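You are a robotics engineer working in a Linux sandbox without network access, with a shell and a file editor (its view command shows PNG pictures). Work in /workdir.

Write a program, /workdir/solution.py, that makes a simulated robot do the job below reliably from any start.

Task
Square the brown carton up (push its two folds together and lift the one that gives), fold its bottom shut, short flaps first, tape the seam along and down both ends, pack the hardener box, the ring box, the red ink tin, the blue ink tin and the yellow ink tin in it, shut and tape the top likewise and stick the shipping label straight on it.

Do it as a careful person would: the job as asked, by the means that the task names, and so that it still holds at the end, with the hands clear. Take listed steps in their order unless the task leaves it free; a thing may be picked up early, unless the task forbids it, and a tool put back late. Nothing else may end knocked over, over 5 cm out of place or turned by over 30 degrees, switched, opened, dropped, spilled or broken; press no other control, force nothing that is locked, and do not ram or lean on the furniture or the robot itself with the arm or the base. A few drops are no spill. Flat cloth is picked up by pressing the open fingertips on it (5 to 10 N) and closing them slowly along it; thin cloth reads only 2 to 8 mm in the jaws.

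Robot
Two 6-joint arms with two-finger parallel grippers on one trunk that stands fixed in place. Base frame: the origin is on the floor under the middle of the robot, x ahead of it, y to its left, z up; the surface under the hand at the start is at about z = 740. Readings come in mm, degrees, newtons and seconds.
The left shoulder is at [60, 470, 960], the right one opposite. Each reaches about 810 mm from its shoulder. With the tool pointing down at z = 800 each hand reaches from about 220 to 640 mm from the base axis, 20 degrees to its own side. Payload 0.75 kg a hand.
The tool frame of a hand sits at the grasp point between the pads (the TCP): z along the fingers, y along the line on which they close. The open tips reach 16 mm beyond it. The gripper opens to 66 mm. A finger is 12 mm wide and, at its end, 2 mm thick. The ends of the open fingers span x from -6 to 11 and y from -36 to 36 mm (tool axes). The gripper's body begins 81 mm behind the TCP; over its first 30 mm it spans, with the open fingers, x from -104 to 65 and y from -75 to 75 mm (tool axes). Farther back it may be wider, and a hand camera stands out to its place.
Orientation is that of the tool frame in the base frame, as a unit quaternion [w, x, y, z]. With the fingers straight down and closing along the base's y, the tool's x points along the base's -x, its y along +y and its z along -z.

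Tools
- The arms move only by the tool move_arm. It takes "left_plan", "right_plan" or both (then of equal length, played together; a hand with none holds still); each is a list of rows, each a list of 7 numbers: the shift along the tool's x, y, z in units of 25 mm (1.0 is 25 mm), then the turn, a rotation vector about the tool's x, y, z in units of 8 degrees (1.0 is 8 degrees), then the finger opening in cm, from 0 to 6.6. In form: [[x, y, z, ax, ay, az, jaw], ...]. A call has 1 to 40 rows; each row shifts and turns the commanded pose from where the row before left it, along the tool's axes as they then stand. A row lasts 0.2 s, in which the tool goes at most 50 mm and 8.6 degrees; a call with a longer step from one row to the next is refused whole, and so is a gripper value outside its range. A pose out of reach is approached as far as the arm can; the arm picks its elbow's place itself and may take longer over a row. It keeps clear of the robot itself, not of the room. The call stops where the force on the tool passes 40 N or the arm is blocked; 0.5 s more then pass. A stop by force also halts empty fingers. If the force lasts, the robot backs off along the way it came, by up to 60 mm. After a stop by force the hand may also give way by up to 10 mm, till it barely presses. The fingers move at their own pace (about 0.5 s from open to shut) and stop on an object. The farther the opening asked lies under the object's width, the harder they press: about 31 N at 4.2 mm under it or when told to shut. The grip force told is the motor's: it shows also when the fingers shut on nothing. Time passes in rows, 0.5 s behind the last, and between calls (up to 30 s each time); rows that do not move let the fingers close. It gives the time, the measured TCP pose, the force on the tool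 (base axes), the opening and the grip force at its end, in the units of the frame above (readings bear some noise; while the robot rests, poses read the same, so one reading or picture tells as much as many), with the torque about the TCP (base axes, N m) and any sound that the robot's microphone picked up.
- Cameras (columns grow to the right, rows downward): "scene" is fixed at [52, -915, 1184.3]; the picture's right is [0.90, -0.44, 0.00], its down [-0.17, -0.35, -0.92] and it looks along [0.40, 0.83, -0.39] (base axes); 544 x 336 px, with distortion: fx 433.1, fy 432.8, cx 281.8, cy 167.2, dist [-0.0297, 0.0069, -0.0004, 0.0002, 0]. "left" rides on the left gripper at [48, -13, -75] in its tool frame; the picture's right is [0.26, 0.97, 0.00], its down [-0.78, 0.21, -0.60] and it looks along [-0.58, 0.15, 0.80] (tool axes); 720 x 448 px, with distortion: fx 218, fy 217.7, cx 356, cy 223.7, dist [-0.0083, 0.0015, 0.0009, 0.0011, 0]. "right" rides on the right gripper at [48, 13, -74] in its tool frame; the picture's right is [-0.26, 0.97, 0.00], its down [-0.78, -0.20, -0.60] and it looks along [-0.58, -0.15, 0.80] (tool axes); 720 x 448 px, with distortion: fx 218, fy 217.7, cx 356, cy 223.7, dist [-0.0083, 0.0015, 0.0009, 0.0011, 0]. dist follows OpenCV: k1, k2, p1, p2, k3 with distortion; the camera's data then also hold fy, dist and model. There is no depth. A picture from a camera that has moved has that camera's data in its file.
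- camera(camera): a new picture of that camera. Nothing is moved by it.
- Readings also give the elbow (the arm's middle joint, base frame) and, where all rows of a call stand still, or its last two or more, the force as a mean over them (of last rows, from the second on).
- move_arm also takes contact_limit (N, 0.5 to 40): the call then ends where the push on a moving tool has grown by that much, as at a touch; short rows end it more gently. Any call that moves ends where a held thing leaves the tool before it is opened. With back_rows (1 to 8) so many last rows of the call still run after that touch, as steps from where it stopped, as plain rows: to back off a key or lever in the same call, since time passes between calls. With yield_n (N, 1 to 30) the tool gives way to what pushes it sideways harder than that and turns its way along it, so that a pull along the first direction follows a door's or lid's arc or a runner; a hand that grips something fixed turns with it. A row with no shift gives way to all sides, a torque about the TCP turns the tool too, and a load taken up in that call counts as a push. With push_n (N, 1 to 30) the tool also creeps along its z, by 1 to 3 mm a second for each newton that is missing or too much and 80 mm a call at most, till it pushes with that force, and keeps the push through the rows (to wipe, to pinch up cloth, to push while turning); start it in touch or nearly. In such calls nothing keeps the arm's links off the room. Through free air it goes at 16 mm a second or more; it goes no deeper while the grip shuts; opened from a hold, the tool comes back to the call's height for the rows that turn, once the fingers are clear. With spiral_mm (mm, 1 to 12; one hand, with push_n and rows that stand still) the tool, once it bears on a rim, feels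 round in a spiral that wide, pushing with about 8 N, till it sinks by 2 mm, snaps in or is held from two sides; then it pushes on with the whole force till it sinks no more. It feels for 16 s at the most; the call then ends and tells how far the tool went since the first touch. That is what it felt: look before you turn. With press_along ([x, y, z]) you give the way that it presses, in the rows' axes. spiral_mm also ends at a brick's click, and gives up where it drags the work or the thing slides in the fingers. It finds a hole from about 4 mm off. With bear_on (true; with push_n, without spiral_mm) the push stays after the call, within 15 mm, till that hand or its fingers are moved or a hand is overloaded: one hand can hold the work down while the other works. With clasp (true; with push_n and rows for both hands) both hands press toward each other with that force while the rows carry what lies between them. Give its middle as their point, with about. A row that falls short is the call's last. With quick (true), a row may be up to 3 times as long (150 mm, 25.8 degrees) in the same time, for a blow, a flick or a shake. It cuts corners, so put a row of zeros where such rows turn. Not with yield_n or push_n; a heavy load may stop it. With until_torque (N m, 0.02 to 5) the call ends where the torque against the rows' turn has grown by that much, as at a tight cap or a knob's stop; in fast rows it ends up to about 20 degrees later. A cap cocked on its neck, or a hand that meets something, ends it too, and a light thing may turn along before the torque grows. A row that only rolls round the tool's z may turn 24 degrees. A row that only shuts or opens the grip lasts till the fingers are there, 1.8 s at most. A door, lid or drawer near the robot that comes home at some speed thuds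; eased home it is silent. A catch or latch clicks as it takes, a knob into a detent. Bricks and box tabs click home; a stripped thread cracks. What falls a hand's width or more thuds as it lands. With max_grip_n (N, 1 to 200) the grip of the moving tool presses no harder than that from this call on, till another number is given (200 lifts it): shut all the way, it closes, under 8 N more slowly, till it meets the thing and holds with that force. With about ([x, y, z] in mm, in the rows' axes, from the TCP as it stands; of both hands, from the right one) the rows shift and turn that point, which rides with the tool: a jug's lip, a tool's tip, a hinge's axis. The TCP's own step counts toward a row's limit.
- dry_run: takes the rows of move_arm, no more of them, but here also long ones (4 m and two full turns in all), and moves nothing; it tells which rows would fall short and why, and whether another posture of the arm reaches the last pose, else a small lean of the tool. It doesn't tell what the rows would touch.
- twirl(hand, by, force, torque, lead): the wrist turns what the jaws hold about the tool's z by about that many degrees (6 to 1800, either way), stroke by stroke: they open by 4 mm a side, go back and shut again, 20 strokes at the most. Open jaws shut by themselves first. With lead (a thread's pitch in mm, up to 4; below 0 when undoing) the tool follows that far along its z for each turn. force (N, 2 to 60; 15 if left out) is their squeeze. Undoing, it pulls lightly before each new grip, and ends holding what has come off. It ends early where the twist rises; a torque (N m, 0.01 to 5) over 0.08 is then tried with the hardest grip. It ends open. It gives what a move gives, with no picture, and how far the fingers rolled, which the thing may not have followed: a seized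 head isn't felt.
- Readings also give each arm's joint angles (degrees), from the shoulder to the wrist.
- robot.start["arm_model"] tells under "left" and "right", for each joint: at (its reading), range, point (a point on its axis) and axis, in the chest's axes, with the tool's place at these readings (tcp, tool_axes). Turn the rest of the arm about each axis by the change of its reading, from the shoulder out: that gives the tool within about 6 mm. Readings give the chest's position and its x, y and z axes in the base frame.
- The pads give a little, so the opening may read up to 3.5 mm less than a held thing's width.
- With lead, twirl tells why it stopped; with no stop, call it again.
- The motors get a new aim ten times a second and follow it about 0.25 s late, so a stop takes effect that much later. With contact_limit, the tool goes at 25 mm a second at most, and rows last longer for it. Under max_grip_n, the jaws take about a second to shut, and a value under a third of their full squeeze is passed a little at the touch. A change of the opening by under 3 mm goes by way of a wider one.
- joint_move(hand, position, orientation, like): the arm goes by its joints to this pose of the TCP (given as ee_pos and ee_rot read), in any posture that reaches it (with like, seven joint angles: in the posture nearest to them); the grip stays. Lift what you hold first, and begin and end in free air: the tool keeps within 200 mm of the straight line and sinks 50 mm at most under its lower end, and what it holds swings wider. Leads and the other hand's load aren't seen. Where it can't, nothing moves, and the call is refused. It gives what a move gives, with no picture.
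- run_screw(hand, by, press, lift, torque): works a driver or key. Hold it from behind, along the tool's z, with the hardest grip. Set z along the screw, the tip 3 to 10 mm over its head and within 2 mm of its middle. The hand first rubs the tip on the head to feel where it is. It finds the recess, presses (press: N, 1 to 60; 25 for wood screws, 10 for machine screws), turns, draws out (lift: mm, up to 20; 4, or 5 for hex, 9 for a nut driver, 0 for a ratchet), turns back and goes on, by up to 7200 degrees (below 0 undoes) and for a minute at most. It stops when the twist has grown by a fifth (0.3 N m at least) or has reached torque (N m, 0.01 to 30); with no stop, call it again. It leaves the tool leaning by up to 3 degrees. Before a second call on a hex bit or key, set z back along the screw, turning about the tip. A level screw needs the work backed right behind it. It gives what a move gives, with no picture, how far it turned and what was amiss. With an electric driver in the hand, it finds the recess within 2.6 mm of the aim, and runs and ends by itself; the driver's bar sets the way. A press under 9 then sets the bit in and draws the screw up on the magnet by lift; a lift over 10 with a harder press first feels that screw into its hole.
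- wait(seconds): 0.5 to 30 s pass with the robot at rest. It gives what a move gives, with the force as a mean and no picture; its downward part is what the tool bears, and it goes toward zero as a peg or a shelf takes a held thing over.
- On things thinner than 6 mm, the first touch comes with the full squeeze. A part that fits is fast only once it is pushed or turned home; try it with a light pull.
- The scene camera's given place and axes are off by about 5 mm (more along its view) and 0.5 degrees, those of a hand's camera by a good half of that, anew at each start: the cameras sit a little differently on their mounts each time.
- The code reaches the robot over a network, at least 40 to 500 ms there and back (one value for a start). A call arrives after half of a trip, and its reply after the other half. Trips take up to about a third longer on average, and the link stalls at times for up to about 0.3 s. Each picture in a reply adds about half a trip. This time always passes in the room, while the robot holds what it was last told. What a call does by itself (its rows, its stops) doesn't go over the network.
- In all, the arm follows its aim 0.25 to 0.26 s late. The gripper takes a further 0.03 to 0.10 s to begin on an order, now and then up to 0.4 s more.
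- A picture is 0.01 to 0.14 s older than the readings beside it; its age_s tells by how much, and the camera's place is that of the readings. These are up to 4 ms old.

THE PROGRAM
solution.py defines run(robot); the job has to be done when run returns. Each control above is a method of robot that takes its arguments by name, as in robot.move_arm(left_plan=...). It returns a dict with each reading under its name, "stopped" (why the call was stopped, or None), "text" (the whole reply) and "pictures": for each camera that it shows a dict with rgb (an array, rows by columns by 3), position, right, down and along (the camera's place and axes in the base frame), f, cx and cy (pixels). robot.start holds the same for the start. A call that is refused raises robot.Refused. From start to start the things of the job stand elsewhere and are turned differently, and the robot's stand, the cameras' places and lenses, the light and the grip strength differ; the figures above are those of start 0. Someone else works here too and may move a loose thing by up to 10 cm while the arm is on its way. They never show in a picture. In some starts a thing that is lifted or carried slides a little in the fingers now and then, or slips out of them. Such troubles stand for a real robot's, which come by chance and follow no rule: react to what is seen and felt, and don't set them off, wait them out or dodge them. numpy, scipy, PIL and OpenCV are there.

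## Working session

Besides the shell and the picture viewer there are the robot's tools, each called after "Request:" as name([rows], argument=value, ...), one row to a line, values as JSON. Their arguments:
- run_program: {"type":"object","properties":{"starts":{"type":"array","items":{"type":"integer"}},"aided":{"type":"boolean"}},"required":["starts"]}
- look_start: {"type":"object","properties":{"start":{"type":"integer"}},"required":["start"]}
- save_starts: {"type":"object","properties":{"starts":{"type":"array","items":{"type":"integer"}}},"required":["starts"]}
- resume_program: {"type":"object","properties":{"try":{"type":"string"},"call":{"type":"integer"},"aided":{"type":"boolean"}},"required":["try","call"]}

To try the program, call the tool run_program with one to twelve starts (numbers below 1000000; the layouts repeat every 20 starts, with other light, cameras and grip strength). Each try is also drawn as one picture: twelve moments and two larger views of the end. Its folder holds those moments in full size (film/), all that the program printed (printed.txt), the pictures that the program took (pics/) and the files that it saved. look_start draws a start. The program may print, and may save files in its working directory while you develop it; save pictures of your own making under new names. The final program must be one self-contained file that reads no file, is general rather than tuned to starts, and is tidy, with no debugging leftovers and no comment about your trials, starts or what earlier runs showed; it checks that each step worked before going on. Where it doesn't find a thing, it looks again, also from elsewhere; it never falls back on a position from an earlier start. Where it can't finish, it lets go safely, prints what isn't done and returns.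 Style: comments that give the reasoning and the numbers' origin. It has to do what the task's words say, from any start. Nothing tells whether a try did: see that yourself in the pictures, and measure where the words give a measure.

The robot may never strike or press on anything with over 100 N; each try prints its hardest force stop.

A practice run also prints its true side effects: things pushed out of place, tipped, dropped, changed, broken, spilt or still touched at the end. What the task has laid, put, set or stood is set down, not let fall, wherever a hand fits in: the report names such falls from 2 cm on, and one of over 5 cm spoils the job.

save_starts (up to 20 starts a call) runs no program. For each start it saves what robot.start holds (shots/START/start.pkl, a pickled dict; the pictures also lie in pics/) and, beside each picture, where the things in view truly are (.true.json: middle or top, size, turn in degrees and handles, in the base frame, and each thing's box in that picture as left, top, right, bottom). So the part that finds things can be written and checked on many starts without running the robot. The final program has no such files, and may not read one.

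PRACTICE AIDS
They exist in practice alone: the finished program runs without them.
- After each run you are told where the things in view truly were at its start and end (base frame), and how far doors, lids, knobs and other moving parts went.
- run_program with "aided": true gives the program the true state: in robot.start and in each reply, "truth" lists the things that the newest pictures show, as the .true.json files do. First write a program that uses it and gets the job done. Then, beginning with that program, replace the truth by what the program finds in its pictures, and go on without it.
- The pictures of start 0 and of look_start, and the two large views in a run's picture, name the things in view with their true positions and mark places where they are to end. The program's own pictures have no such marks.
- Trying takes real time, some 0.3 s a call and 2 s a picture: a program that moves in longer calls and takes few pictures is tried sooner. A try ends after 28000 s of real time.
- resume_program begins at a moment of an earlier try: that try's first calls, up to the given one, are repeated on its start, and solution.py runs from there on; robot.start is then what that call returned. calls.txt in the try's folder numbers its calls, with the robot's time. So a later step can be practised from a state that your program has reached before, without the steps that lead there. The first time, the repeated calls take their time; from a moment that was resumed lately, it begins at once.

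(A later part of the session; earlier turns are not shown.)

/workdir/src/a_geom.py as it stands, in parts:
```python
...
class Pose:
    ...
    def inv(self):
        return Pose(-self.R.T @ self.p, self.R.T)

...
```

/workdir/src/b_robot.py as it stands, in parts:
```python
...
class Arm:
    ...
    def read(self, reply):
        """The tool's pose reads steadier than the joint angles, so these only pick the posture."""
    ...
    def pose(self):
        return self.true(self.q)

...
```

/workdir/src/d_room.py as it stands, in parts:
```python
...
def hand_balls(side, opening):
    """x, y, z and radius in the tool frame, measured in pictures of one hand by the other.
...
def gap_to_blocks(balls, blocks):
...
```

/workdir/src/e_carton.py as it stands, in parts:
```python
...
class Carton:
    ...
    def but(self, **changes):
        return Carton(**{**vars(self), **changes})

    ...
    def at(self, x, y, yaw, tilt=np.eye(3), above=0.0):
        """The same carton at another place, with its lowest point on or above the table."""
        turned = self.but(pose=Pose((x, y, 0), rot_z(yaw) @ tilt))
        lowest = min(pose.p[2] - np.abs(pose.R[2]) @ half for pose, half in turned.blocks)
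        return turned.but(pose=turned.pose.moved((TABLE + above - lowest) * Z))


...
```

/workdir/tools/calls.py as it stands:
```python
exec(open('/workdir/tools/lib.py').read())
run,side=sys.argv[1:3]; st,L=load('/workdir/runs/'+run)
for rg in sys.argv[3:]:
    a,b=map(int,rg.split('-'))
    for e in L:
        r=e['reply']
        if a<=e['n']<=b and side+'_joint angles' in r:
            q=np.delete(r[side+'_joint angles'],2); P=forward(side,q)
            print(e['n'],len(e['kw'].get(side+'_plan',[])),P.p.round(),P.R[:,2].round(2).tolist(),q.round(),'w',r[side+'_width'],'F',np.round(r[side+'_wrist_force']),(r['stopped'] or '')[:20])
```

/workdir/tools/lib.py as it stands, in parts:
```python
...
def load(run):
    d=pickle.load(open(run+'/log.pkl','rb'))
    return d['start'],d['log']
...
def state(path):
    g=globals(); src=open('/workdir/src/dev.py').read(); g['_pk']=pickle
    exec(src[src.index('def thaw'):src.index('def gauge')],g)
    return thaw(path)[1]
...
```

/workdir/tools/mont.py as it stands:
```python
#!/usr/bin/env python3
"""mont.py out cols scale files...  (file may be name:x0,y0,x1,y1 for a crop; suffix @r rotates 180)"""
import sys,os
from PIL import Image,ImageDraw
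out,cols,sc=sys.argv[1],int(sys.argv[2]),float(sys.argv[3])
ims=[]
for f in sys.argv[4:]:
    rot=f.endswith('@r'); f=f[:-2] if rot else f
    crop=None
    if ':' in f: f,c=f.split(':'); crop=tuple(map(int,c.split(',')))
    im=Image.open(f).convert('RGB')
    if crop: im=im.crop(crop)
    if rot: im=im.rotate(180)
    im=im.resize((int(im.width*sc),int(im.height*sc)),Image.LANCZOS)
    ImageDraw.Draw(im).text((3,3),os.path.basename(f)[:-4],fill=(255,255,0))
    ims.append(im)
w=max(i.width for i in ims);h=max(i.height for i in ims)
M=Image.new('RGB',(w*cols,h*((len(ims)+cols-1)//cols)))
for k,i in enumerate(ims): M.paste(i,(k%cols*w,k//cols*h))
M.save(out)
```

View /workdir/runs/097_start81/film.png

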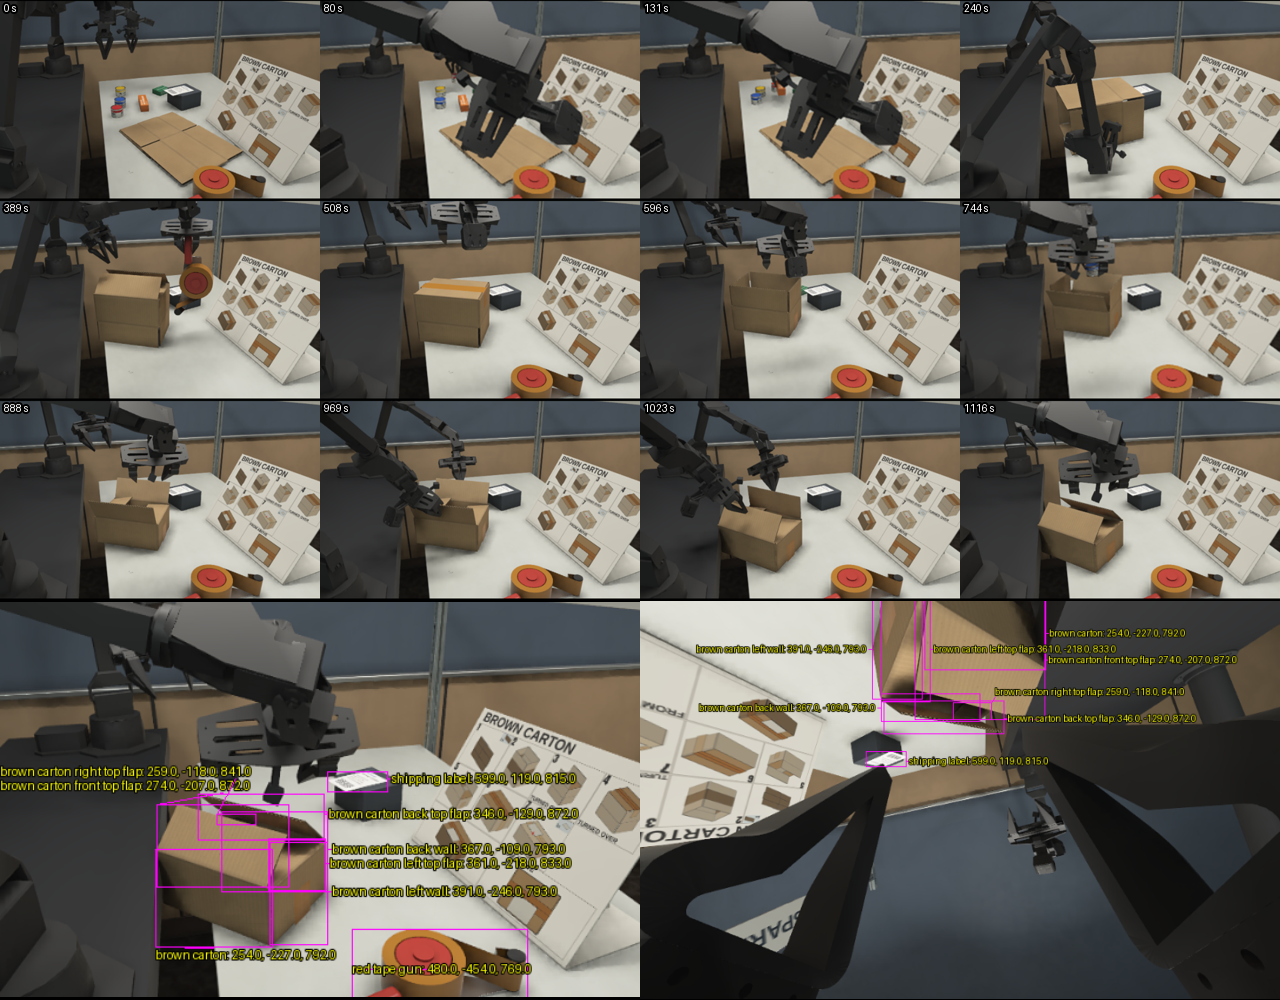

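```bash
cd /workdir && awk -F'[][ ]' '$2>=385 && $2<=520' runs/097_start81/dev.txt | cut -c1-200 | grep -v "^\[.*\] work" | head -90; python3 tools/calls.py 097_start81 left 403-418 | cut -c1-160
```

```text
[392 760s]  . look 19.67 [56. 27. 52.  0. 93. -1.]
[395 762s]  . carton 0.94 [358.   7. -30.   1.  -0.   0. -28. -24.]
[395 762s] seen: L err[ 1.3  0.8 -0.2] F[ 6. -8.  2.] w66 R err[-2.9 -4.   1.2] F[-0.  0.  0.] w66
[395 762s]  . ring box 0.66 [-41.  -32.3 -44.8]
[395 762s]  . red ink tin 1.00 [ 27.4 -46.4 -45.8]
[395 762s]  . blue ink tin 1.00 [ 22.9   4.6 -45.8]
[395 762s]  . take yellow ink tin 13.19
[397 768s]  . yellow ink tin 0.96 [-0.4 -1.6  0. ]
[400 771s]  . close look 0.67 [ 0.6 -0.6  0. ]
[404 778s]  . way in 0.73 20.00 -119.86
[408 784s]  . held 0.81 [-1.9  0.6  1.1] 0.77
[408 784s]  . carton still 0.78 [ 0.8 -0.8 -0.5]
[412 792s] stopped: stopped in row 5 (left hand): the force on the tool passed its limit at 49 N (the readings are from after the stop); the commanded pose is now the measured one
[413 796s] stopped: stopped in row 14 (left hand): the force on the tool passed its limit at 41 N (the readings are from after the stop); the commanded pose is now the measured one
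[416 802s]  . look 19.07 [56. 27. 52.  0. 93. -1.]
[419 806s]  . carton 0.94 [356.   6. -31.   0.  -0.   0. -27. -24.]
[419 806s] seen: L err[  2.1  -4.  -10.7] F[ 0.  0. -2.] w66 R err[0. 0. 0.] F[-0.  1. -0.] w66
[419 806s]  . ring box 0.67 [-43.9 -32.5 -44.8]
[419 806s]  . red ink tin 0.12 [ 21.  -46.4 -45.8]
[419 806s]  . blue ink tin 1.00 [ 21.1   3.2 -45.8]
[419 806s]  . yellow ink tin 0.00 [-24.   48.  -45.8]
[419 806s]  . take hardener box 13.70
[421 813s]  . hardener box 1.00 [1.7 0.5 0. ]
[425 817s]  . close look 1.00 [ 0.3 -0.2  0. ]
[428 824s]  . way in 13.75 2.00 -90.00
[432 827s]  . held 0.94 [1.3 0.6 3.1] -0.34
[432 827s]  . carton still 0.75 [-0.2  0.  -0.4]
[440 842s]  . look 18.79 [56. 27. 52.  0. 93. -1.]
[443 847s]  . carton 0.95 [356.   6. -31.   0.  -0.   0. -27. -24.]
[443 847s] seen: L err[-1.3 -1.2 -0.2] F[ 5. -8.  3.] w66 R err[0. 0. 0.] F[ 0. -0.  1.] w66
[443 847s]  . ring box 0.80 [-43.8 -30.8 -44.8]
[443 847s]  . red ink tin 0.00 [ 27.4 -46.4 -45.8]
[443 847s]  . blue ink tin 0.00 [ 21.1   3.2 -45.8]
[443 847s]  . yellow ink tin 0.00 [-24.   48.  -45.8]
[443 847s]  . hardener box 0.77 [ 12.4 -11.6  -6.8]
[443 847s] CHECKPOINT packed wall=1130
[443 847s]  . tape the carton 13.74 [370. -90. -28.]
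[443 847s]  . fold the short flaps 19.10
[447 859s]  . carton still 0.72 [0.4 0.6 0.6]
[451 869s] in: L err[-0.9 -3.1  4. ] F[ 0. -3.  4.] w66 R err[ 6.1 -1.5 12.7] F[ 2. -0.  4.] w66
[453 872s] stopped: stopped in row 3 (right hand): the held thing left the tool; the commanded pose is now the measured one
[454 874s] stopped: stopped in row 4 (right hand): the held thing left the tool; the commanded pose is now the measured one
[455 876s] pinched: L err[ 8.5 -3.   5.4] F[3. 1. 5.] w41 R err[-5.7  8.1  6.5] F[-1.  3.  0.] w14
[456 880s] carried: L err[ 8.4 -2.1  4.8] F[-3.  8.  5.] w38 R err[-7.6  7.5  4.2] F[ 4.  7. -2.] w14
[457 884s]  . look 19.40 [ 59.  -9. 115.   2.  35.  -4.]
[457 884s]  . look 19.34 [  7.  -4. 108.  41.  75. -95.]
[461 886s]  . carton 0.90 [367. -83. -28.   1.  93.  90. -25. -26.]
[461 886s] seen: L err[ 5.9 -0.3  4. ] F[ 2. -4.  0.] w66 R err[-3.6 -2.1  5.6] F[5. 1. 1.] w65
[461 886s]  . tape the carton 13.74 [370. -90. -28.]
[461 886s]  . fold the short flaps 19.10
[465 897s]  . carton still 0.70 [-1.6 -3.6 -0.2]
[469 906s] in: L err[-2.1 -2.8  3.3] F[-2.  4.  3.] w66 R err[ 1.7 -0.4  5. ] F[2. 0. 4.] w65
[473 913s] pinched: L err[ 6.9 -3.   7.7] F[ 3. -4.  3.] w36 R err[-5.7  6.   0.5] F[-6. -2.  1.] w14
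[474 914s] carried: L err[ 5.6 -1.2  6.8] F[-3.  8.  6.] w35 R err[-7.8  9.7 -1.6] F[ 3.  6. -1.] w14
[475 918s]  . look 19.40 [ 59.  -9. 115.   2.  35.  -4.]
[475 918s]  . look 19.33 [  7.  -4. 108.  41.  75. -95.]
[479 921s]  . carton 0.90 [364. -84. -28.   1.  93.  90. -25. -26.]
[479 921s] seen: L err[1.7 1.8 2.2] F[ 3. -4.  1.] w66 R err[-4.6 -1.3  3.2] F[4. 2. 0.] w66
[479 921s]  . tape the carton 13.74 [370. -90. -28.]
[479 921s]  . fold the short flaps 19.10
[483 931s]  . carton still 0.72 [-0.9 -3.2  0.1]
[487 941s] in: L err[-0.9 -1.1  5.9] F[-2.  3.  2.] w66 R err[1.3 0.7 5.1] F[1. 0. 3.] w66
[490 946s] stopped: stopped in row 2 (right hand): the held thing left the tool; the commanded pose is now the measured one
[491 948s] stopped: stopped in row 3 (right hand): the held thing left the tool; the commanded pose is now the measured one
[491 948s] pinched: L err[0. 0. 0.] F[-2.  2.  1.] w34 R err[0. 0. 0.] F[-0.  0.  2.] w18
[492 950s] carried: L err[ 4.4 -1.2  8.5] F[-3.  6.  5.] w32 R err[-8.   6.5 -1.5] F[-1.  1.  2.] w18
[493 953s]  . look 19.39 [ 59.  -9. 115.   2.  35.  -4.]
[493 953s]  . look 19.33 [  7.  -4. 108.  41.  75. -95.]
[497 956s]  . carton 0.91 [363. -88. -28.   1.  93.  90. -25. -26.]
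[497 956s] seen: L err[0.7 5.8 2.9] F[ 2. -3.  1.] w66 R err[-2.4  0.3  2.9] F[5. 2. 0.] w66
[497 956s] CHECKPOINT short2 wall=1299
[497 956s]  . bend the long flaps 17.00
[503 968s]  . carton still 0.85 [-0.4  1.1 -0.3]
[506 974s]  . work 1.96 [ 0.5 -0.7  0.1] [ 0.1 -0.  -0.1]
[507 975s]  . work 5.20 [ 0.9  0.1 -0.1] [-0.  -0.2 -0.4]
[508 976s]  . work 6.16 [ 1.4  1.  -0.6] [-0.3 -0.7 -0.6]
[509 977s]  . work 5.63 [ 1.5  2.2 -0.8] [-0.6 -1.2 -0.8]
[510 978s]  . work 7.46 [ 1.4  0.7 -0.3] [-0.9 -1.5  0. ]
[511 979s]  . work 2.22 [ 1.3  0.3 -0.1] [-1.2 -1.9  0.9]
[512 980s]  . work 8.41 [ 0.8 -1.3 -0.1] [-0.1 -0.2  1.4]
[513 981s]  . work 8.48 [-0.2 -2.2 -0. ] [0.3 1.  1.7]
[514 982s]  . work 8.48 [-1.4 -2.7  0.1] [0.4 2.  1.9]
[515 984s]  . work 32.88 [-5.1 -6.   0.2] [ 1.6  5.4 -0.2]
[516 986s] stopped: stopped in row 2 (left hand): the arm was blocked (hand on something outside); the commanded pose is now the measured one
[516 986s]  . work 0.00 [-5.1 -6.   0.2] [ 1.6  5.4 -0.2]
[517 988s] stopped: stopped in row 5 (left hand): the arm was blocked (hand on something outside); the commanded pose is now the measured one
[517 988s]  . work 0.00 [-5.1 -6.   0.2] [ 1.6  5.4 -0.2]
[518 990s] stopped: stopped in row 7 (left hand): the arm was blocked (hand on something outside); the commanded pose is now the measured one
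[518 990s]  . work 0.00 [-5.1 -6.   0.2] [ 1.6  5.4 -0.2]
[519 992s]  . work 28.11 [-1.6 -3.9  0.8] [2.8 3.8 1.4]
403 1 [354. 303. 778.] [0.13, -0.32, -0.94] [ 21.  17. 135.  46.  20. -80.] w 49.8 F [ 1. -1.  2.] 
404 5 [355. 305. 842.] [0.12, -0.31, -0.94] [ 21.   6. 132.  28.  32. -60.] w 49.8 F [-0.  0. -3.] 
405 21 [347.  65. 982.] [0.18, 0.26, -0.95] [ 61.  35.  55. -17.  98.  91.] w 49.8 F [-4.  6. -4.] 
409 10 [351.  61. 852.] [0.21, 0.26, -0.94] [ 62.  42.  69. -18.  78.  98.] w 49.8 F [-0. -0. 19.] 
410 2 [353.  60. 853.] [0.21, 0.25, -0.94] [ 62.  41.  69. -18.  78.  98.] w 49.8 F [-1. -1. 24.] 
411 2 [355.  58. 853.] [0.22, 0.24, -0.94] [ 61.  41.  69. -19.  77.  98.] w 49.8 F [ 1. -5. 31.] 
412 9 [362.  53. 856.] [0.25, 0.21, -0.95] [ 61.  41.  69. -19.  75.  98.] w 49.8 F [-1. -0.  8.] stopped in row 5 (le
413 17 [376.  42. 853.] [0.28, 0.15, -0.95] [ 60.  42.  68. -20.  71.  99.] w 49.8 F [ 2. -2.  8.] stopped in row 14 (l
414 1 [381.  38. 857.] [0.29, 0.12, -0.95] [ 60.  42.  67. -20.  70.  99.] w 58.7 F [ 0. -0. 12.] 
415 5 [380.  38. 873.] [0.28, 0.13, -0.95] [ 60.  41.  66. -19.  72.  98.] w 58.7 F [-1.  0. -3.] 
416 9 [353.  65. 974.] [0.19, 0.26, -0.95] [ 61.  36.  56. -17.  97.  92.] w 58.7 F [-0.  0. -2.] 
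417 14 [ 348.   42. 1050.] [0.07, -0.11, -0.99] [56. 28. 52.  0. 92. -0.] w 65.7 F [ 0.  0. -2.] 
```

```bash
cd /workdir && cat src/n_pack.py
```

```text
# ----------------------------------------------------------------------------------------------
# Packing
# ----------------------------------------------------------------------------------------------

FLARE = -56     # bent out so far, the long flaps let the hand's cameras in
FLOOR = BOARD / 2 - SHORT_HINGE
# As they are creased, the top short flaps sweep both ends of the carton: they pass a tin within
# 50 mm of the middle and the ring box within 68. So the items go into the middle, the hardener box
# on two of the tins. In the order of Bench.items: x, y, height, and the tilt that the edges of the
# bottom flaps give them.
SLOTS = [(37, -33, 0, -8), (-25, -50, -1, 5), (-24, 3, -1, 5), (24, 48, -1, -6), (-13, -12, 38, 5)]


def slot_pose(slot, mirror):
    """An item's pose in the carton's frame."""
    x, y, height, tilt = slot
    return Pose((mirror[0] * x, mirror[1] * y, FLOOR + height), rot_y(mirror[0] * tilt))


def sidestep(bench, item, place):
    """How far to the side of its slot a tin comes down, so as to keep 11 mm off the walls and off
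    its neighbours as they were seen: the hand strays by up to 8."""
    if item not in bench.tins:
        return np.zeros(3)
    blocks = [*Carton(Pose()).rim, *(part for other in bench.packed for part in other.blocks)]

    def gap(step):
        return gap_to_blocks(np.r_[place @ (20 * Z) + step, item.size[1] / 2][None], blocks)

    for pitch in (3, 13):       # the wide search is for a slot that something has fallen into
        steps = [pitch * vec(x, y, 0) for x, y in product(range(-4, 5), repeat=2)]
        choice = max(steps, key=lambda step: min(gap(step), 11) - np.linalg.norm(step) / 4)
        if gap(choice) > -4:
            break
    return choice


def over_rim(slot):
    """How far above its slot an item is clear of the flaps."""
    return LONG_HINGE + FLAP + 20 - FLOOR - slot[2]


def ways_in(bench, carton, item, slot, mirror, grasps=None):
    """Ways to lower an item into a slot: room, the grasp, the item's pose there, joint angles above."""
    arm, options, rim = bench.rig.left, [], carton.rim
    blocks, opening = [*bench.blocks(bench.carton, *bench.items), *rim], item.size[1] + RELEASE
    contents = [block(carton.pose @ other.pose, *extents) for other in bench.packed for extents in other.body]
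    hand, place = hand_balls("left", opening), slot_pose(slot, mirror)
    sideways = sidestep(bench, item, place)
    for grasp in grasps or [item_grasp(item, lean, 0) for lean in range(2, 39, 6)]:
        for turn in range(0, 360, 15) if item in bench.tins else (90, 270):
            pose = place @ Pose(R=rot_z(turn))
            way = [carton.pose @ pose.moved(off) @ grasp for off in (sideways + over_rim(slot) * Z, sideways + 7 * Z, 0)]
            balls = np.column_stack([way[-1] @ hand[:, :3], hand[:, 3]])
            if gap_to_blocks(balls, rim) > -5:
                room, q = ease(arm, way, blocks, opening)
                # A finger may graze a neighbour, which gives way.
                room = min(room, 14, gap_to_blocks(balls, contents) + 8)
                options.append((room - np.abs(q - arm.q).max() / 200, grasp, pose, q))
    return options


def unpacked(bench):
    return [(item, slot) for item, slot in zip(bench.items, SLOTS) if item not in bench.packed]


def packing_plan(bench, carton):
    """The room to pack what is left, and which way round the slots are best laid."""
    mirrors = [bench.mirror] if bench.packed else product((1, -1), repeat=2)
    return roomiest((min(roomiest(ways_in(bench, carton, item, slot, mirror))[0] for item, slot in unpacked(bench)), mirror)
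                    for mirror in mirrors)


def packing_places(bench):
    """Places where the left hand can pack the carton, each after its room."""
    carton, options, places = bench.carton.but(upper=np.zeros(4)), [], []
    next_place = taping_place(bench, carton)
    for place in product(range(300, 425, 20), range(-70, 40, 15), (-10, -20, -30)):
        flared = carton.but(upper=(0, 0, FLARE, FLARE)).at(*place)
        # Farther than 565 mm from its shoulder, the hand cannot lean as it must.
        too_far = max(np.linalg.norm(place[:2] - SHOULDER["left"][:2]) - 565, 0)
        room = min(footing(bench, flared) - 5, pinch_plan(bench, [flared, carton.at(*next_place)])[0], 10 - too_far / 4)
        options.append((room - np.linalg.norm(place - vec(340, -10, -20)) / 40, place))
    for room, place in sorted(options, reverse=True)[:6]:
        upright = carton.at(*place)
        places.append((min(room, long_flap_plan(bench, upright, FLARE)[0],
                           packing_plan(bench, upright.but(upper=(0, 0, -25, -25)))[0]), place))
    return places


def turn_upright(bench):
    """Turn the carton over on to its taped bottom."""
    if not bench.carton.lower[0]:
        bench.carton = Carton(bench.carton.pose @ Pose(R=rot_y(180)), lower=(90,) * 4)
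    carton, places = bench.carton, packing_places(bench)
    for _ in range(4):
        plans, (start, tilt) = [], tilt_of(bench.carton, Y)
        for (room, place), tilt in product(places, (180, -180) if abs(tilt) > 170 else [tilt]):
            plan = turn_plan(bench, turning(carton, start, tilt, Y, place), FLANK_OF,
                             range(-60, 61, 15), [(-33, 33), (-20, 33), (-33, 20), (-10, 25), (20, 33)])
            plans.append((min(room, plan[0]) + (room + plan[0]) / 10, *plan[1:]))
        if turn_over(bench, Y, *best(plans, "turn the carton upright", -5)):
            return
    raise Trouble("the carton could not be turned upright")


def flare(bench):
    for _ in range(3):
        if max(bench.carton.upper[2:]) > -16:
            bend_long_flaps(bench, FLARE)


def pack_item(bench, item, slot):
    """Once packed, its pose is kept in the carton's frame. If it does not go in, it is put aside."""
    rig, arm, mirror = bench.rig, bench.rig.left, bench.mirror
    options = ways_in(bench, bench.carton, item, slot, mirror)
    pick(bench, item, {round(lean_of(option[1])) for option in options if option[0] > roomiest(options)[0] - 3})
    for _ in range(3):
        grasp = bench.item_grasp
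        room, *way = roomiest(ways_in(bench, bench.carton, item, slot, mirror, [grasp]))
        note("way in", (room, lean_of(grasp), way and way[1].yaw))
        if room < -4:
            break
        _, pose, q = way
        travel(rig, bench.blocks(), left=q - arm.error(q))
        if lost(bench):
            return
        views = [rig.look(camera) for camera in rig.mounts]
        sight_held(bench, views[0])
        slid = max(np.linalg.norm(bench.item_grasp.p - grasp.p), abs(lean_of(bench.item_grasp) - lean_of(grasp)))
        if bench.carton_stayed(views) and slid < 6:
            frame = bench.carton.pose
            if set_down(bench, frame @ pose, frame.R @ sidestep(bench, item, pose)):
                item.pose = pose
                bench.packed.append(item)
                return
    put_aside(bench)


def look_inside(bench):
    """From above, the left hand sees best where the carton and its contents are."""
    rig, middle = bench.rig, bench.carton.pose.p
    rig.left.jaw = OPEN
    above = bench.view_from(rig.left, middle, homeward(rig.left, middle), 8, 350)
    carton = bench.sight_standing((0.5, 0.5, 8, 8), [above, rig.look("right")])
    for item in bench.packed:
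        blocks = [block(carton.pose @ other.pose, *extents) for other in bench.packed if other is not item for extents in other.body]
        pose, agreement = item.fitted([above], carton.pose @ item.pose, [*blocks, *carton.rim], reaches=(9, 5, 3))
        note(item.name, (agreement, carton.pose.inv() @ pose.p))
        if agreement > 0.5:
            item.pose = carton.pose.inv() @ pose


def watch_carton(bench):
    """The right hand watches from where it is out of the left one's way."""
    rig = bench.rig
    rig.right.jaw = OPEN
    travel(rig, bench.blocks(), right=bench.viewpoint(rig.right, bench.carton.pose.p, -100, 45, 450, balls_of(rig.left)))
    look_inside(bench)


def pack(bench):
    watch_carton(bench)
    if unpacked(bench):
        plan = packing_plan(bench, bench.carton)
        if plan[0] < 0:
            move_carton(bench, *best(packing_places(bench), "pack the carton", -4))
            watch_carton(bench)
            plan = packing_plan(bench, bench.carton)
        bench.mirror, = best([plan], "pack the carton", -4)
    for item, slot in unpacked(bench):
        for _ in range(4):
            if item not in bench.packed:
                pack_item(bench, item, slot)
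                look_inside(bench)
        if item not in bench.packed:
            raise Trouble(f"the {item.name} could not be packed")
```

```bash
cd /workdir && sed -n 60,140p tools/lib.py; cat src/e_carton.py; ls runs/097_start81/*.pkl runs/097_start81/film | head -40
```

```text
        im=im[y:y+int(crop*z),x:x+int(crop*z)]
    return im
def state(path):
    g=globals(); src=open('/workdir/src/dev.py').read(); g['_pk']=pickle
    exec(src[src.index('def thaw'):src.index('def gauge')],g)
    return thaw(path)[1]
def seen(ck,run,want):
    D=state(ck); rig,V,T=views_of('/workdir/runs/'+run,D['rig'],want); return D,D['bench'],V
def unrolled(v,c):
    s,y=np.meshgrid(np.arange(-215,215.),np.arange(83,-84.,-1)); over=np.maximum(np.abs(s)-HALF_LENGTH,0)
    P=c.pose@np.stack([np.clip(s,-HALF_LENGTH,HALF_LENGTH),y,HALF_HEIGHT-over],-1); N=np.where(over[...,None]>0,np.sign(s)[...,None]*X,Z)@c.pose.R.T
    im=sample(v.rgb,v.project(P))*(((v.pose.p-P)*N).sum(-1)>0)[...,None]; im=np.uint8(255*(im/255)**0.7)
    im[83,::4]=im[59,::8]=im[107,::8]=255
    for k in (-164,-114,114,164): im[::4,215+k]=255
    return im


# ----------------------------------------------------------------------------------------------
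# The carton, squared up
# ----------------------------------------------------------------------------------------------

BOARD = 3.5
HALF_LENGTH, HALF_WIDTH = 113.5, 83.5       # to the walls' outer faces
SHORT_HINGE, LONG_HINGE = 46.5, 50.5        # from the middle to the flaps' creases
HALF_HEIGHT = LONG_HINGE + BOARD / 2        # to the outer face of a shut end
FLAP = 80.0
ENDS, FLANKS = (0, 1), (2, 3)               # its walls, facing +x, -x, +y and -y
END_OF = {"left": 1, "right": 0}            # the walls on each hand's side
FLANK_OF = {"left": 2, "right": 3}


class Carton:
    """Its frame sits in its middle, x along its length and z toward the end that is worked on.
    The angles of that end's flaps are `upper` (0 open, 90 shut); `shear` turns the end walls."""

    name = "carton"

    def __init__(self, pose, upper=(0, 0, 0, 0), lower=(0, 0, 0, 0), shear=0.0):
        self.pose, self.upper, self.lower, self.shear = pose, np.array(upper, float), lower, shear

    def but(self, **changes):
        return Carton(**{**vars(self), **changes})

    def wall(self, k):
        """A frame in the middle of a wall, x pointing outward."""
        if k in ENDS:
            inner_face = Pose((HALF_LENGTH - BOARD) * heading(180 * k), rot_z(180 * k + self.shear))
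        else:
            inner_face = Pose((HALF_WIDTH - BOARD) * heading(180 * k + 90 + self.shear), rot_z(180 * k + 90))
        return self.pose @ inner_face @ Pose(BOARD / 2 * X)

    def flap(self, k, angle, upper=True):
        """A frame in the middle of a flap's crease: x out of its outer face, z toward its edge."""
        hinge = SHORT_HINGE if k in ENDS else LONG_HINGE
        return self.wall(k) @ Pose(R=rot_x(0 if upper else 180)) @ Pose(hinge * Z, rot_y(-angle))

    def wall_block(self, k):
        half, high = (HALF_WIDTH - 2, SHORT_HINGE) if k in ENDS else (HALF_LENGTH - 2, LONG_HINGE)
        return block(self.wall(k), (-BOARD / 2, BOARD / 2), (-half, half), (-high, high))

    def flap_block(self, k, upper=True):
        half = 76.5 if k in ENDS else 106.5
        frame = self.flap(k, (self.upper if upper else self.lower)[k], upper)
        return block(frame, (-BOARD / 2, BOARD / 2), (-half, half), (0, FLAP))

    @property
    def blocks(self):
        return [part for k in range(4) for part in (self.wall_block(k), self.flap_block(k), self.flap_block(k, False))]

    @property
    def rim(self):
        return [part for k in range(4) for part in (self.wall_block(k), self.flap_block(k))]

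    @property
    def place(self):
        return vec(*self.pose.p[:2], self.pose.yaw)

    def at(self, x, y, yaw, tilt=np.eye(3), above=0.0):
        """The same carton at another place, with its lowest point on or above the table."""
        turned = self.but(pose=Pose((x, y, 0), rot_z(yaw) @ tilt))
        lowest = min(pose.p[2] - np.abs(pose.R[2]) @ half for pose, half in turned.blocks)
        return turned.but(pose=turned.pose.moved((TABLE + above - lowest) * Z))


def on_table(x, y, yaw, height=0.0):
    return Pose((x, y, TABLE + height), rot_z(yaw))


def lying(x, y, yaw, angle):
    """The carton on its front wall, whose middle is at x, y, with the end walls raised by an angle."""
    r = HALF_WIDTH - BOARD
    return Carton(on_table(x, y, yaw) @ Pose((r * cos(angle), 0, BOARD + r * sin(angle)), rot_x(90)), shear=angle - 90)
runs/097_start81/ck_clear.pkl
runs/097_start81/ck_flared.pkl
runs/097_start81/ck_long.pkl
runs/097_start81/ck_long2.pkl
runs/097_start81/ck_packed.pkl
runs/097_start81/ck_short.pkl
runs/097_start81/ck_short2.pkl
runs/097_start81/ck_square.pkl
runs/097_start81/ck_stood.pkl
runs/097_start81/ck_survey.pkl
runs/097_start81/ck_taped.pkl
runs/097_start81/ck_upright.pkl
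runs/097_start81/log.pkl

runs/097_start81/film:
00_0s.png
01_80s.png
02_131s.png
03_240s.png
04_389s.png
05_508s.png
06_596s.png
07_744s.png
08_888s.png
09_969s.png
10_1023s.png
11_1116s.png
```

```bash
cd /workdir && cat > tmp/q1.py <<'E'
exec(open('/workdir/tools/lib.py').read())
D=state('/workdir/runs/097_start81/ck_flared.pkl'); b=D['bench']; rig=b.rig
st,L=load('/workdir/runs/097_start81')
c=b.carton.but(upper=(0,0,-28,-24)).at(358,7,-30)
print(b.carton.place,b.carton.upper)
for e in L:
    if e['n'] in (405,409,410,411,412):
        a=rig.left; a.read(e['reply'])
        h=hand_balls('left',50); B=np.column_stack([a.pose@h[:,:3],h[:,3]])
        g=[[gap_to_blocks(x[None],[r]) for r in c.rim] for x in B]; g=np.array(g)
        i,k=np.unravel_index(np.argsort(g,axis=None)[:4],g.shape)
        print(e['n'],(c.pose.inv()@a.pose.p).round(),[(h[ii].round().tolist(),kk,g[ii,kk].round(1),(c.pose.inv()@B[ii,:3]).round().tolist()) for ii,kk in zip(i,k)])
E
python3 tmp/q1.py; grep -h "way in" runs/09[07]_start*/dev.txt runs/08[89]_start*/dev.txt | awk '{print $6}' | sort -n | awk '{a[NR]=$1} END{print NR; for(i=1;i<=40;i++) printf "%s ",a[i]; print ""; print a[int(NR/4)],a[int(NR/2)]}'; python3 tools/mont.py tmp/m.png 2 0.9 runs/097_start81/c406_left.png runs/097_start81/c407_right.png runs/097_start81/c408_scene.png runs/097_start81/c418_left.png
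```

```text
243
-5.46 -5.46 -5.46 -5.45 -1.17 -1.06 -0.24 -inf 0.73 0.86 2.25 2.80 2.98 3.46 3.56 3.88 3.99 3.99 4.22 4.26 4.29 4.46 4.55 4.59 4.65 4.78 4.80 4.84 4.93 5.03 5.07 5.09 5.10 5.19 5.22 5.46 5.48 5.49 5.51 5.65 
6.55 7.78Traceback (most recent call last):
  File "/workdir/tmp/q1.py", line 2, in <module>
    D=state('/workdir/runs/097_start81/ck_flared.pkl'); b=D['bench']; rig=b.rig
  File "<string>", line 65, in state
  File "<string>", line 2, in thaw
FileNotFoundError: [Errno 2] No such file or directory: '/workdir/runs//workdir/runs/097_start81/ck_flared.pkl'
```

View /workdir/tmp/m.png

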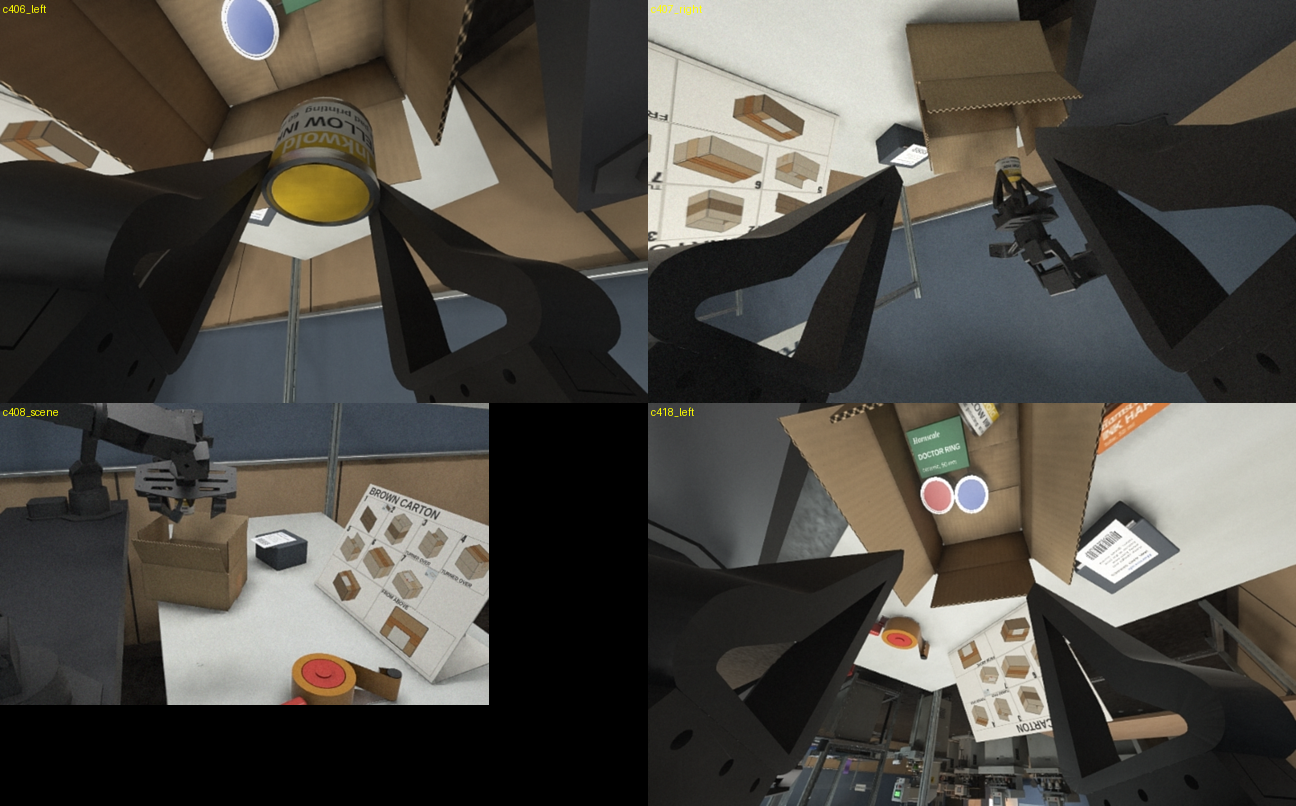

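```bash
cd /workdir && sed -i "s#state('/workdir/runs/#state('#" tmp/q1.py && python3 tmp/q1.py; grep -B8 "way in \(-\|0\.\|1\.\|2\.\)" runs/09[07]_start*/dev.txt runs/08[89]_start*/dev.txt | grep -E "way in|take " | cut -c1-120
```

```text
[360.2   8.6 -30. ] [  0.8  -0.3 -27.3 -25.7]
405 [-35.  36. 186.] [([4.0, 28.0, 12.0, 2.0], np.int64(3), np.float64(68.7), [-60.0, 50.0, 176.0]), ([6.0, 29.0, 3.0, 4.0], np.int64(3), np.float64(71.4), [-63.0, 47.0, 184.0]), ([-4.0, 28.0, 12.0, 2.0], np.int64(3), np.float64(74.0), [-56.0, 58.0, 179.0]), ([8.0, 32.0, -10.0, 6.0], np.int64(3), np.float64(76.5), [-67.0, 43.0, 196.0])]
409 [-31.  36.  57.] [([7.0, 65.0, -86.0, 14.0], np.int64(3), np.float64(6.5), [-97.0, 38.0, 142.0]), ([-7.0, 65.0, -86.0, 14.0], np.int64(3), np.float64(14.9), [-90.0, 49.0, 146.0]), ([7.0, 49.0, -86.0, 14.0], np.int64(3), np.float64(16.7), [-84.0, 29.0, 140.0]), ([-4.0, 28.0, 12.0, 2.0], np.int64(4), np.float64(19.9), [-51.0, 58.0, 49.0])]
410 [-29.  36.  57.] [([7.0, 65.0, -86.0, 14.0], np.int64(3), np.float64(7.6), [-96.0, 37.0, 142.0]), ([-7.0, 65.0, -86.0, 14.0], np.int64(3), np.float64(16.1), [-89.0, 49.0, 146.0]), ([7.0, 49.0, -86.0, 14.0], np.int64(3), np.float64(18.1), [-82.0, 29.0, 141.0]), ([-4.0, 28.0, 12.0, 2.0], np.int64(4), np.float64(20.6), [-49.0, 57.0, 49.0])]
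411 [-27.  35.  58.] [([7.0, 65.0, -86.0, 14.0], np.int64(3), np.float64(8.4), [-95.0, 37.0, 142.0]), ([-7.0, 65.0, -86.0, 14.0], np.int64(3), np.float64(16.9), [-88.0, 49.0, 146.0]), ([7.0, 49.0, -86.0, 14.0], np.int64(3), np.float64(19.2), [-81.0, 29.0, 140.0]), ([-4.0, 28.0, 12.0, 2.0], np.int64(4), np.float64(21.1), [-47.0, 56.0, 49.0])]
412 [-18.  33.  61.] [([7.0, 65.0, -86.0, 14.0], np.int64(3), np.float64(12.5), [-89.0, 38.0, 142.0]), ([-7.0, 65.0, -86.0, 14.0], np.int64(3), np.float64(21.1), [-82.0, 49.0, 146.0]), ([-4.0, 28.0, 12.0, 2.0], np.int64(4), np.float64(22.6), [-37.0, 55.0, 51.0]), ([-4.0, 28.0, 12.0, 2.0], np.int64(5), np.float64(22.8), [-37.0, 55.0, 51.0])]
runs/090_start65/dev.txt-[446 901s]  . take yellow ink tin 12.60
runs/090_start65/dev.txt:[453 915s]  . way in 2.80 26.00 -104.92
runs/090_start68/dev.txt-[460 800s]  . take yellow ink tin 13.49
runs/090_start68/dev.txt:[468 812s]  . way in 0.86 20.00 -119.86
runs/097_start81/dev.txt-[395 762s]  . take yellow ink tin 13.19
runs/097_start81/dev.txt:[404 778s]  . way in 0.73 20.00 -119.86
runs/097_start91/dev.txt-[360 602s]  . take ring box 12.81
runs/097_start91/dev.txt-[362 606s]  . take ring box 13.68
runs/097_start91/dev.txt-[370 614s]  . way in 7.53 26.00 90.00
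runs/097_start91/dev.txt:[374 618s]  . way in -inf 36.32
runs/088_start44/dev.txt-[406 669s]  . take yellow ink tin 13.15
runs/088_start44/dev.txt:[415 681s]  . way in 2.98 26.00 -119.86
runs/088_start50/dev.txt-[414 733s]  . take yellow ink tin 12.71
runs/088_start50/dev.txt:[422 745s]  . way in -0.24 32.00 -134.84
runs/089_start56/dev.txt-[430 904s]  . take blue ink tin 14.05
runs/089_start56/dev.txt:[439 921s]  . way in -1.17 8.00 134.89
runs/089_start56/dev.txt-[454 946s]  . take yellow ink tin 12.17
runs/089_start56/dev.txt:[462 961s]  . way in -1.06 32.00 -134.84
runs/089_start59/dev.txt-[452 758s]  . way in 3.46 24.31 119.91
runs/089_start59/dev.txt:[460 762s]  . way in 2.25 26.16 104.95
runs/089_start59/dev.txt-[499 816s]  . take yellow ink tin 13.26
runs/089_start59/dev.txt:[507 827s]  . way in -5.46 20.00 -119.86
runs/089_start59/dev.txt-[517 839s]  . take yellow ink tin 13.97
runs/089_start59/dev.txt:[523 847s]  . way in -5.45 20.00 -119.86
runs/089_start59/dev.txt-[533 858s]  . take yellow ink tin 13.97
runs/089_start59/dev.txt:[541 868s]  . way in -5.46 20.00 -119.86
runs/089_start59/dev.txt-[551 880s]  . take yellow ink tin 13.97
runs/089_start59/dev.txt:[557 888s]  . way in -5.46 20.00 -119.86
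```

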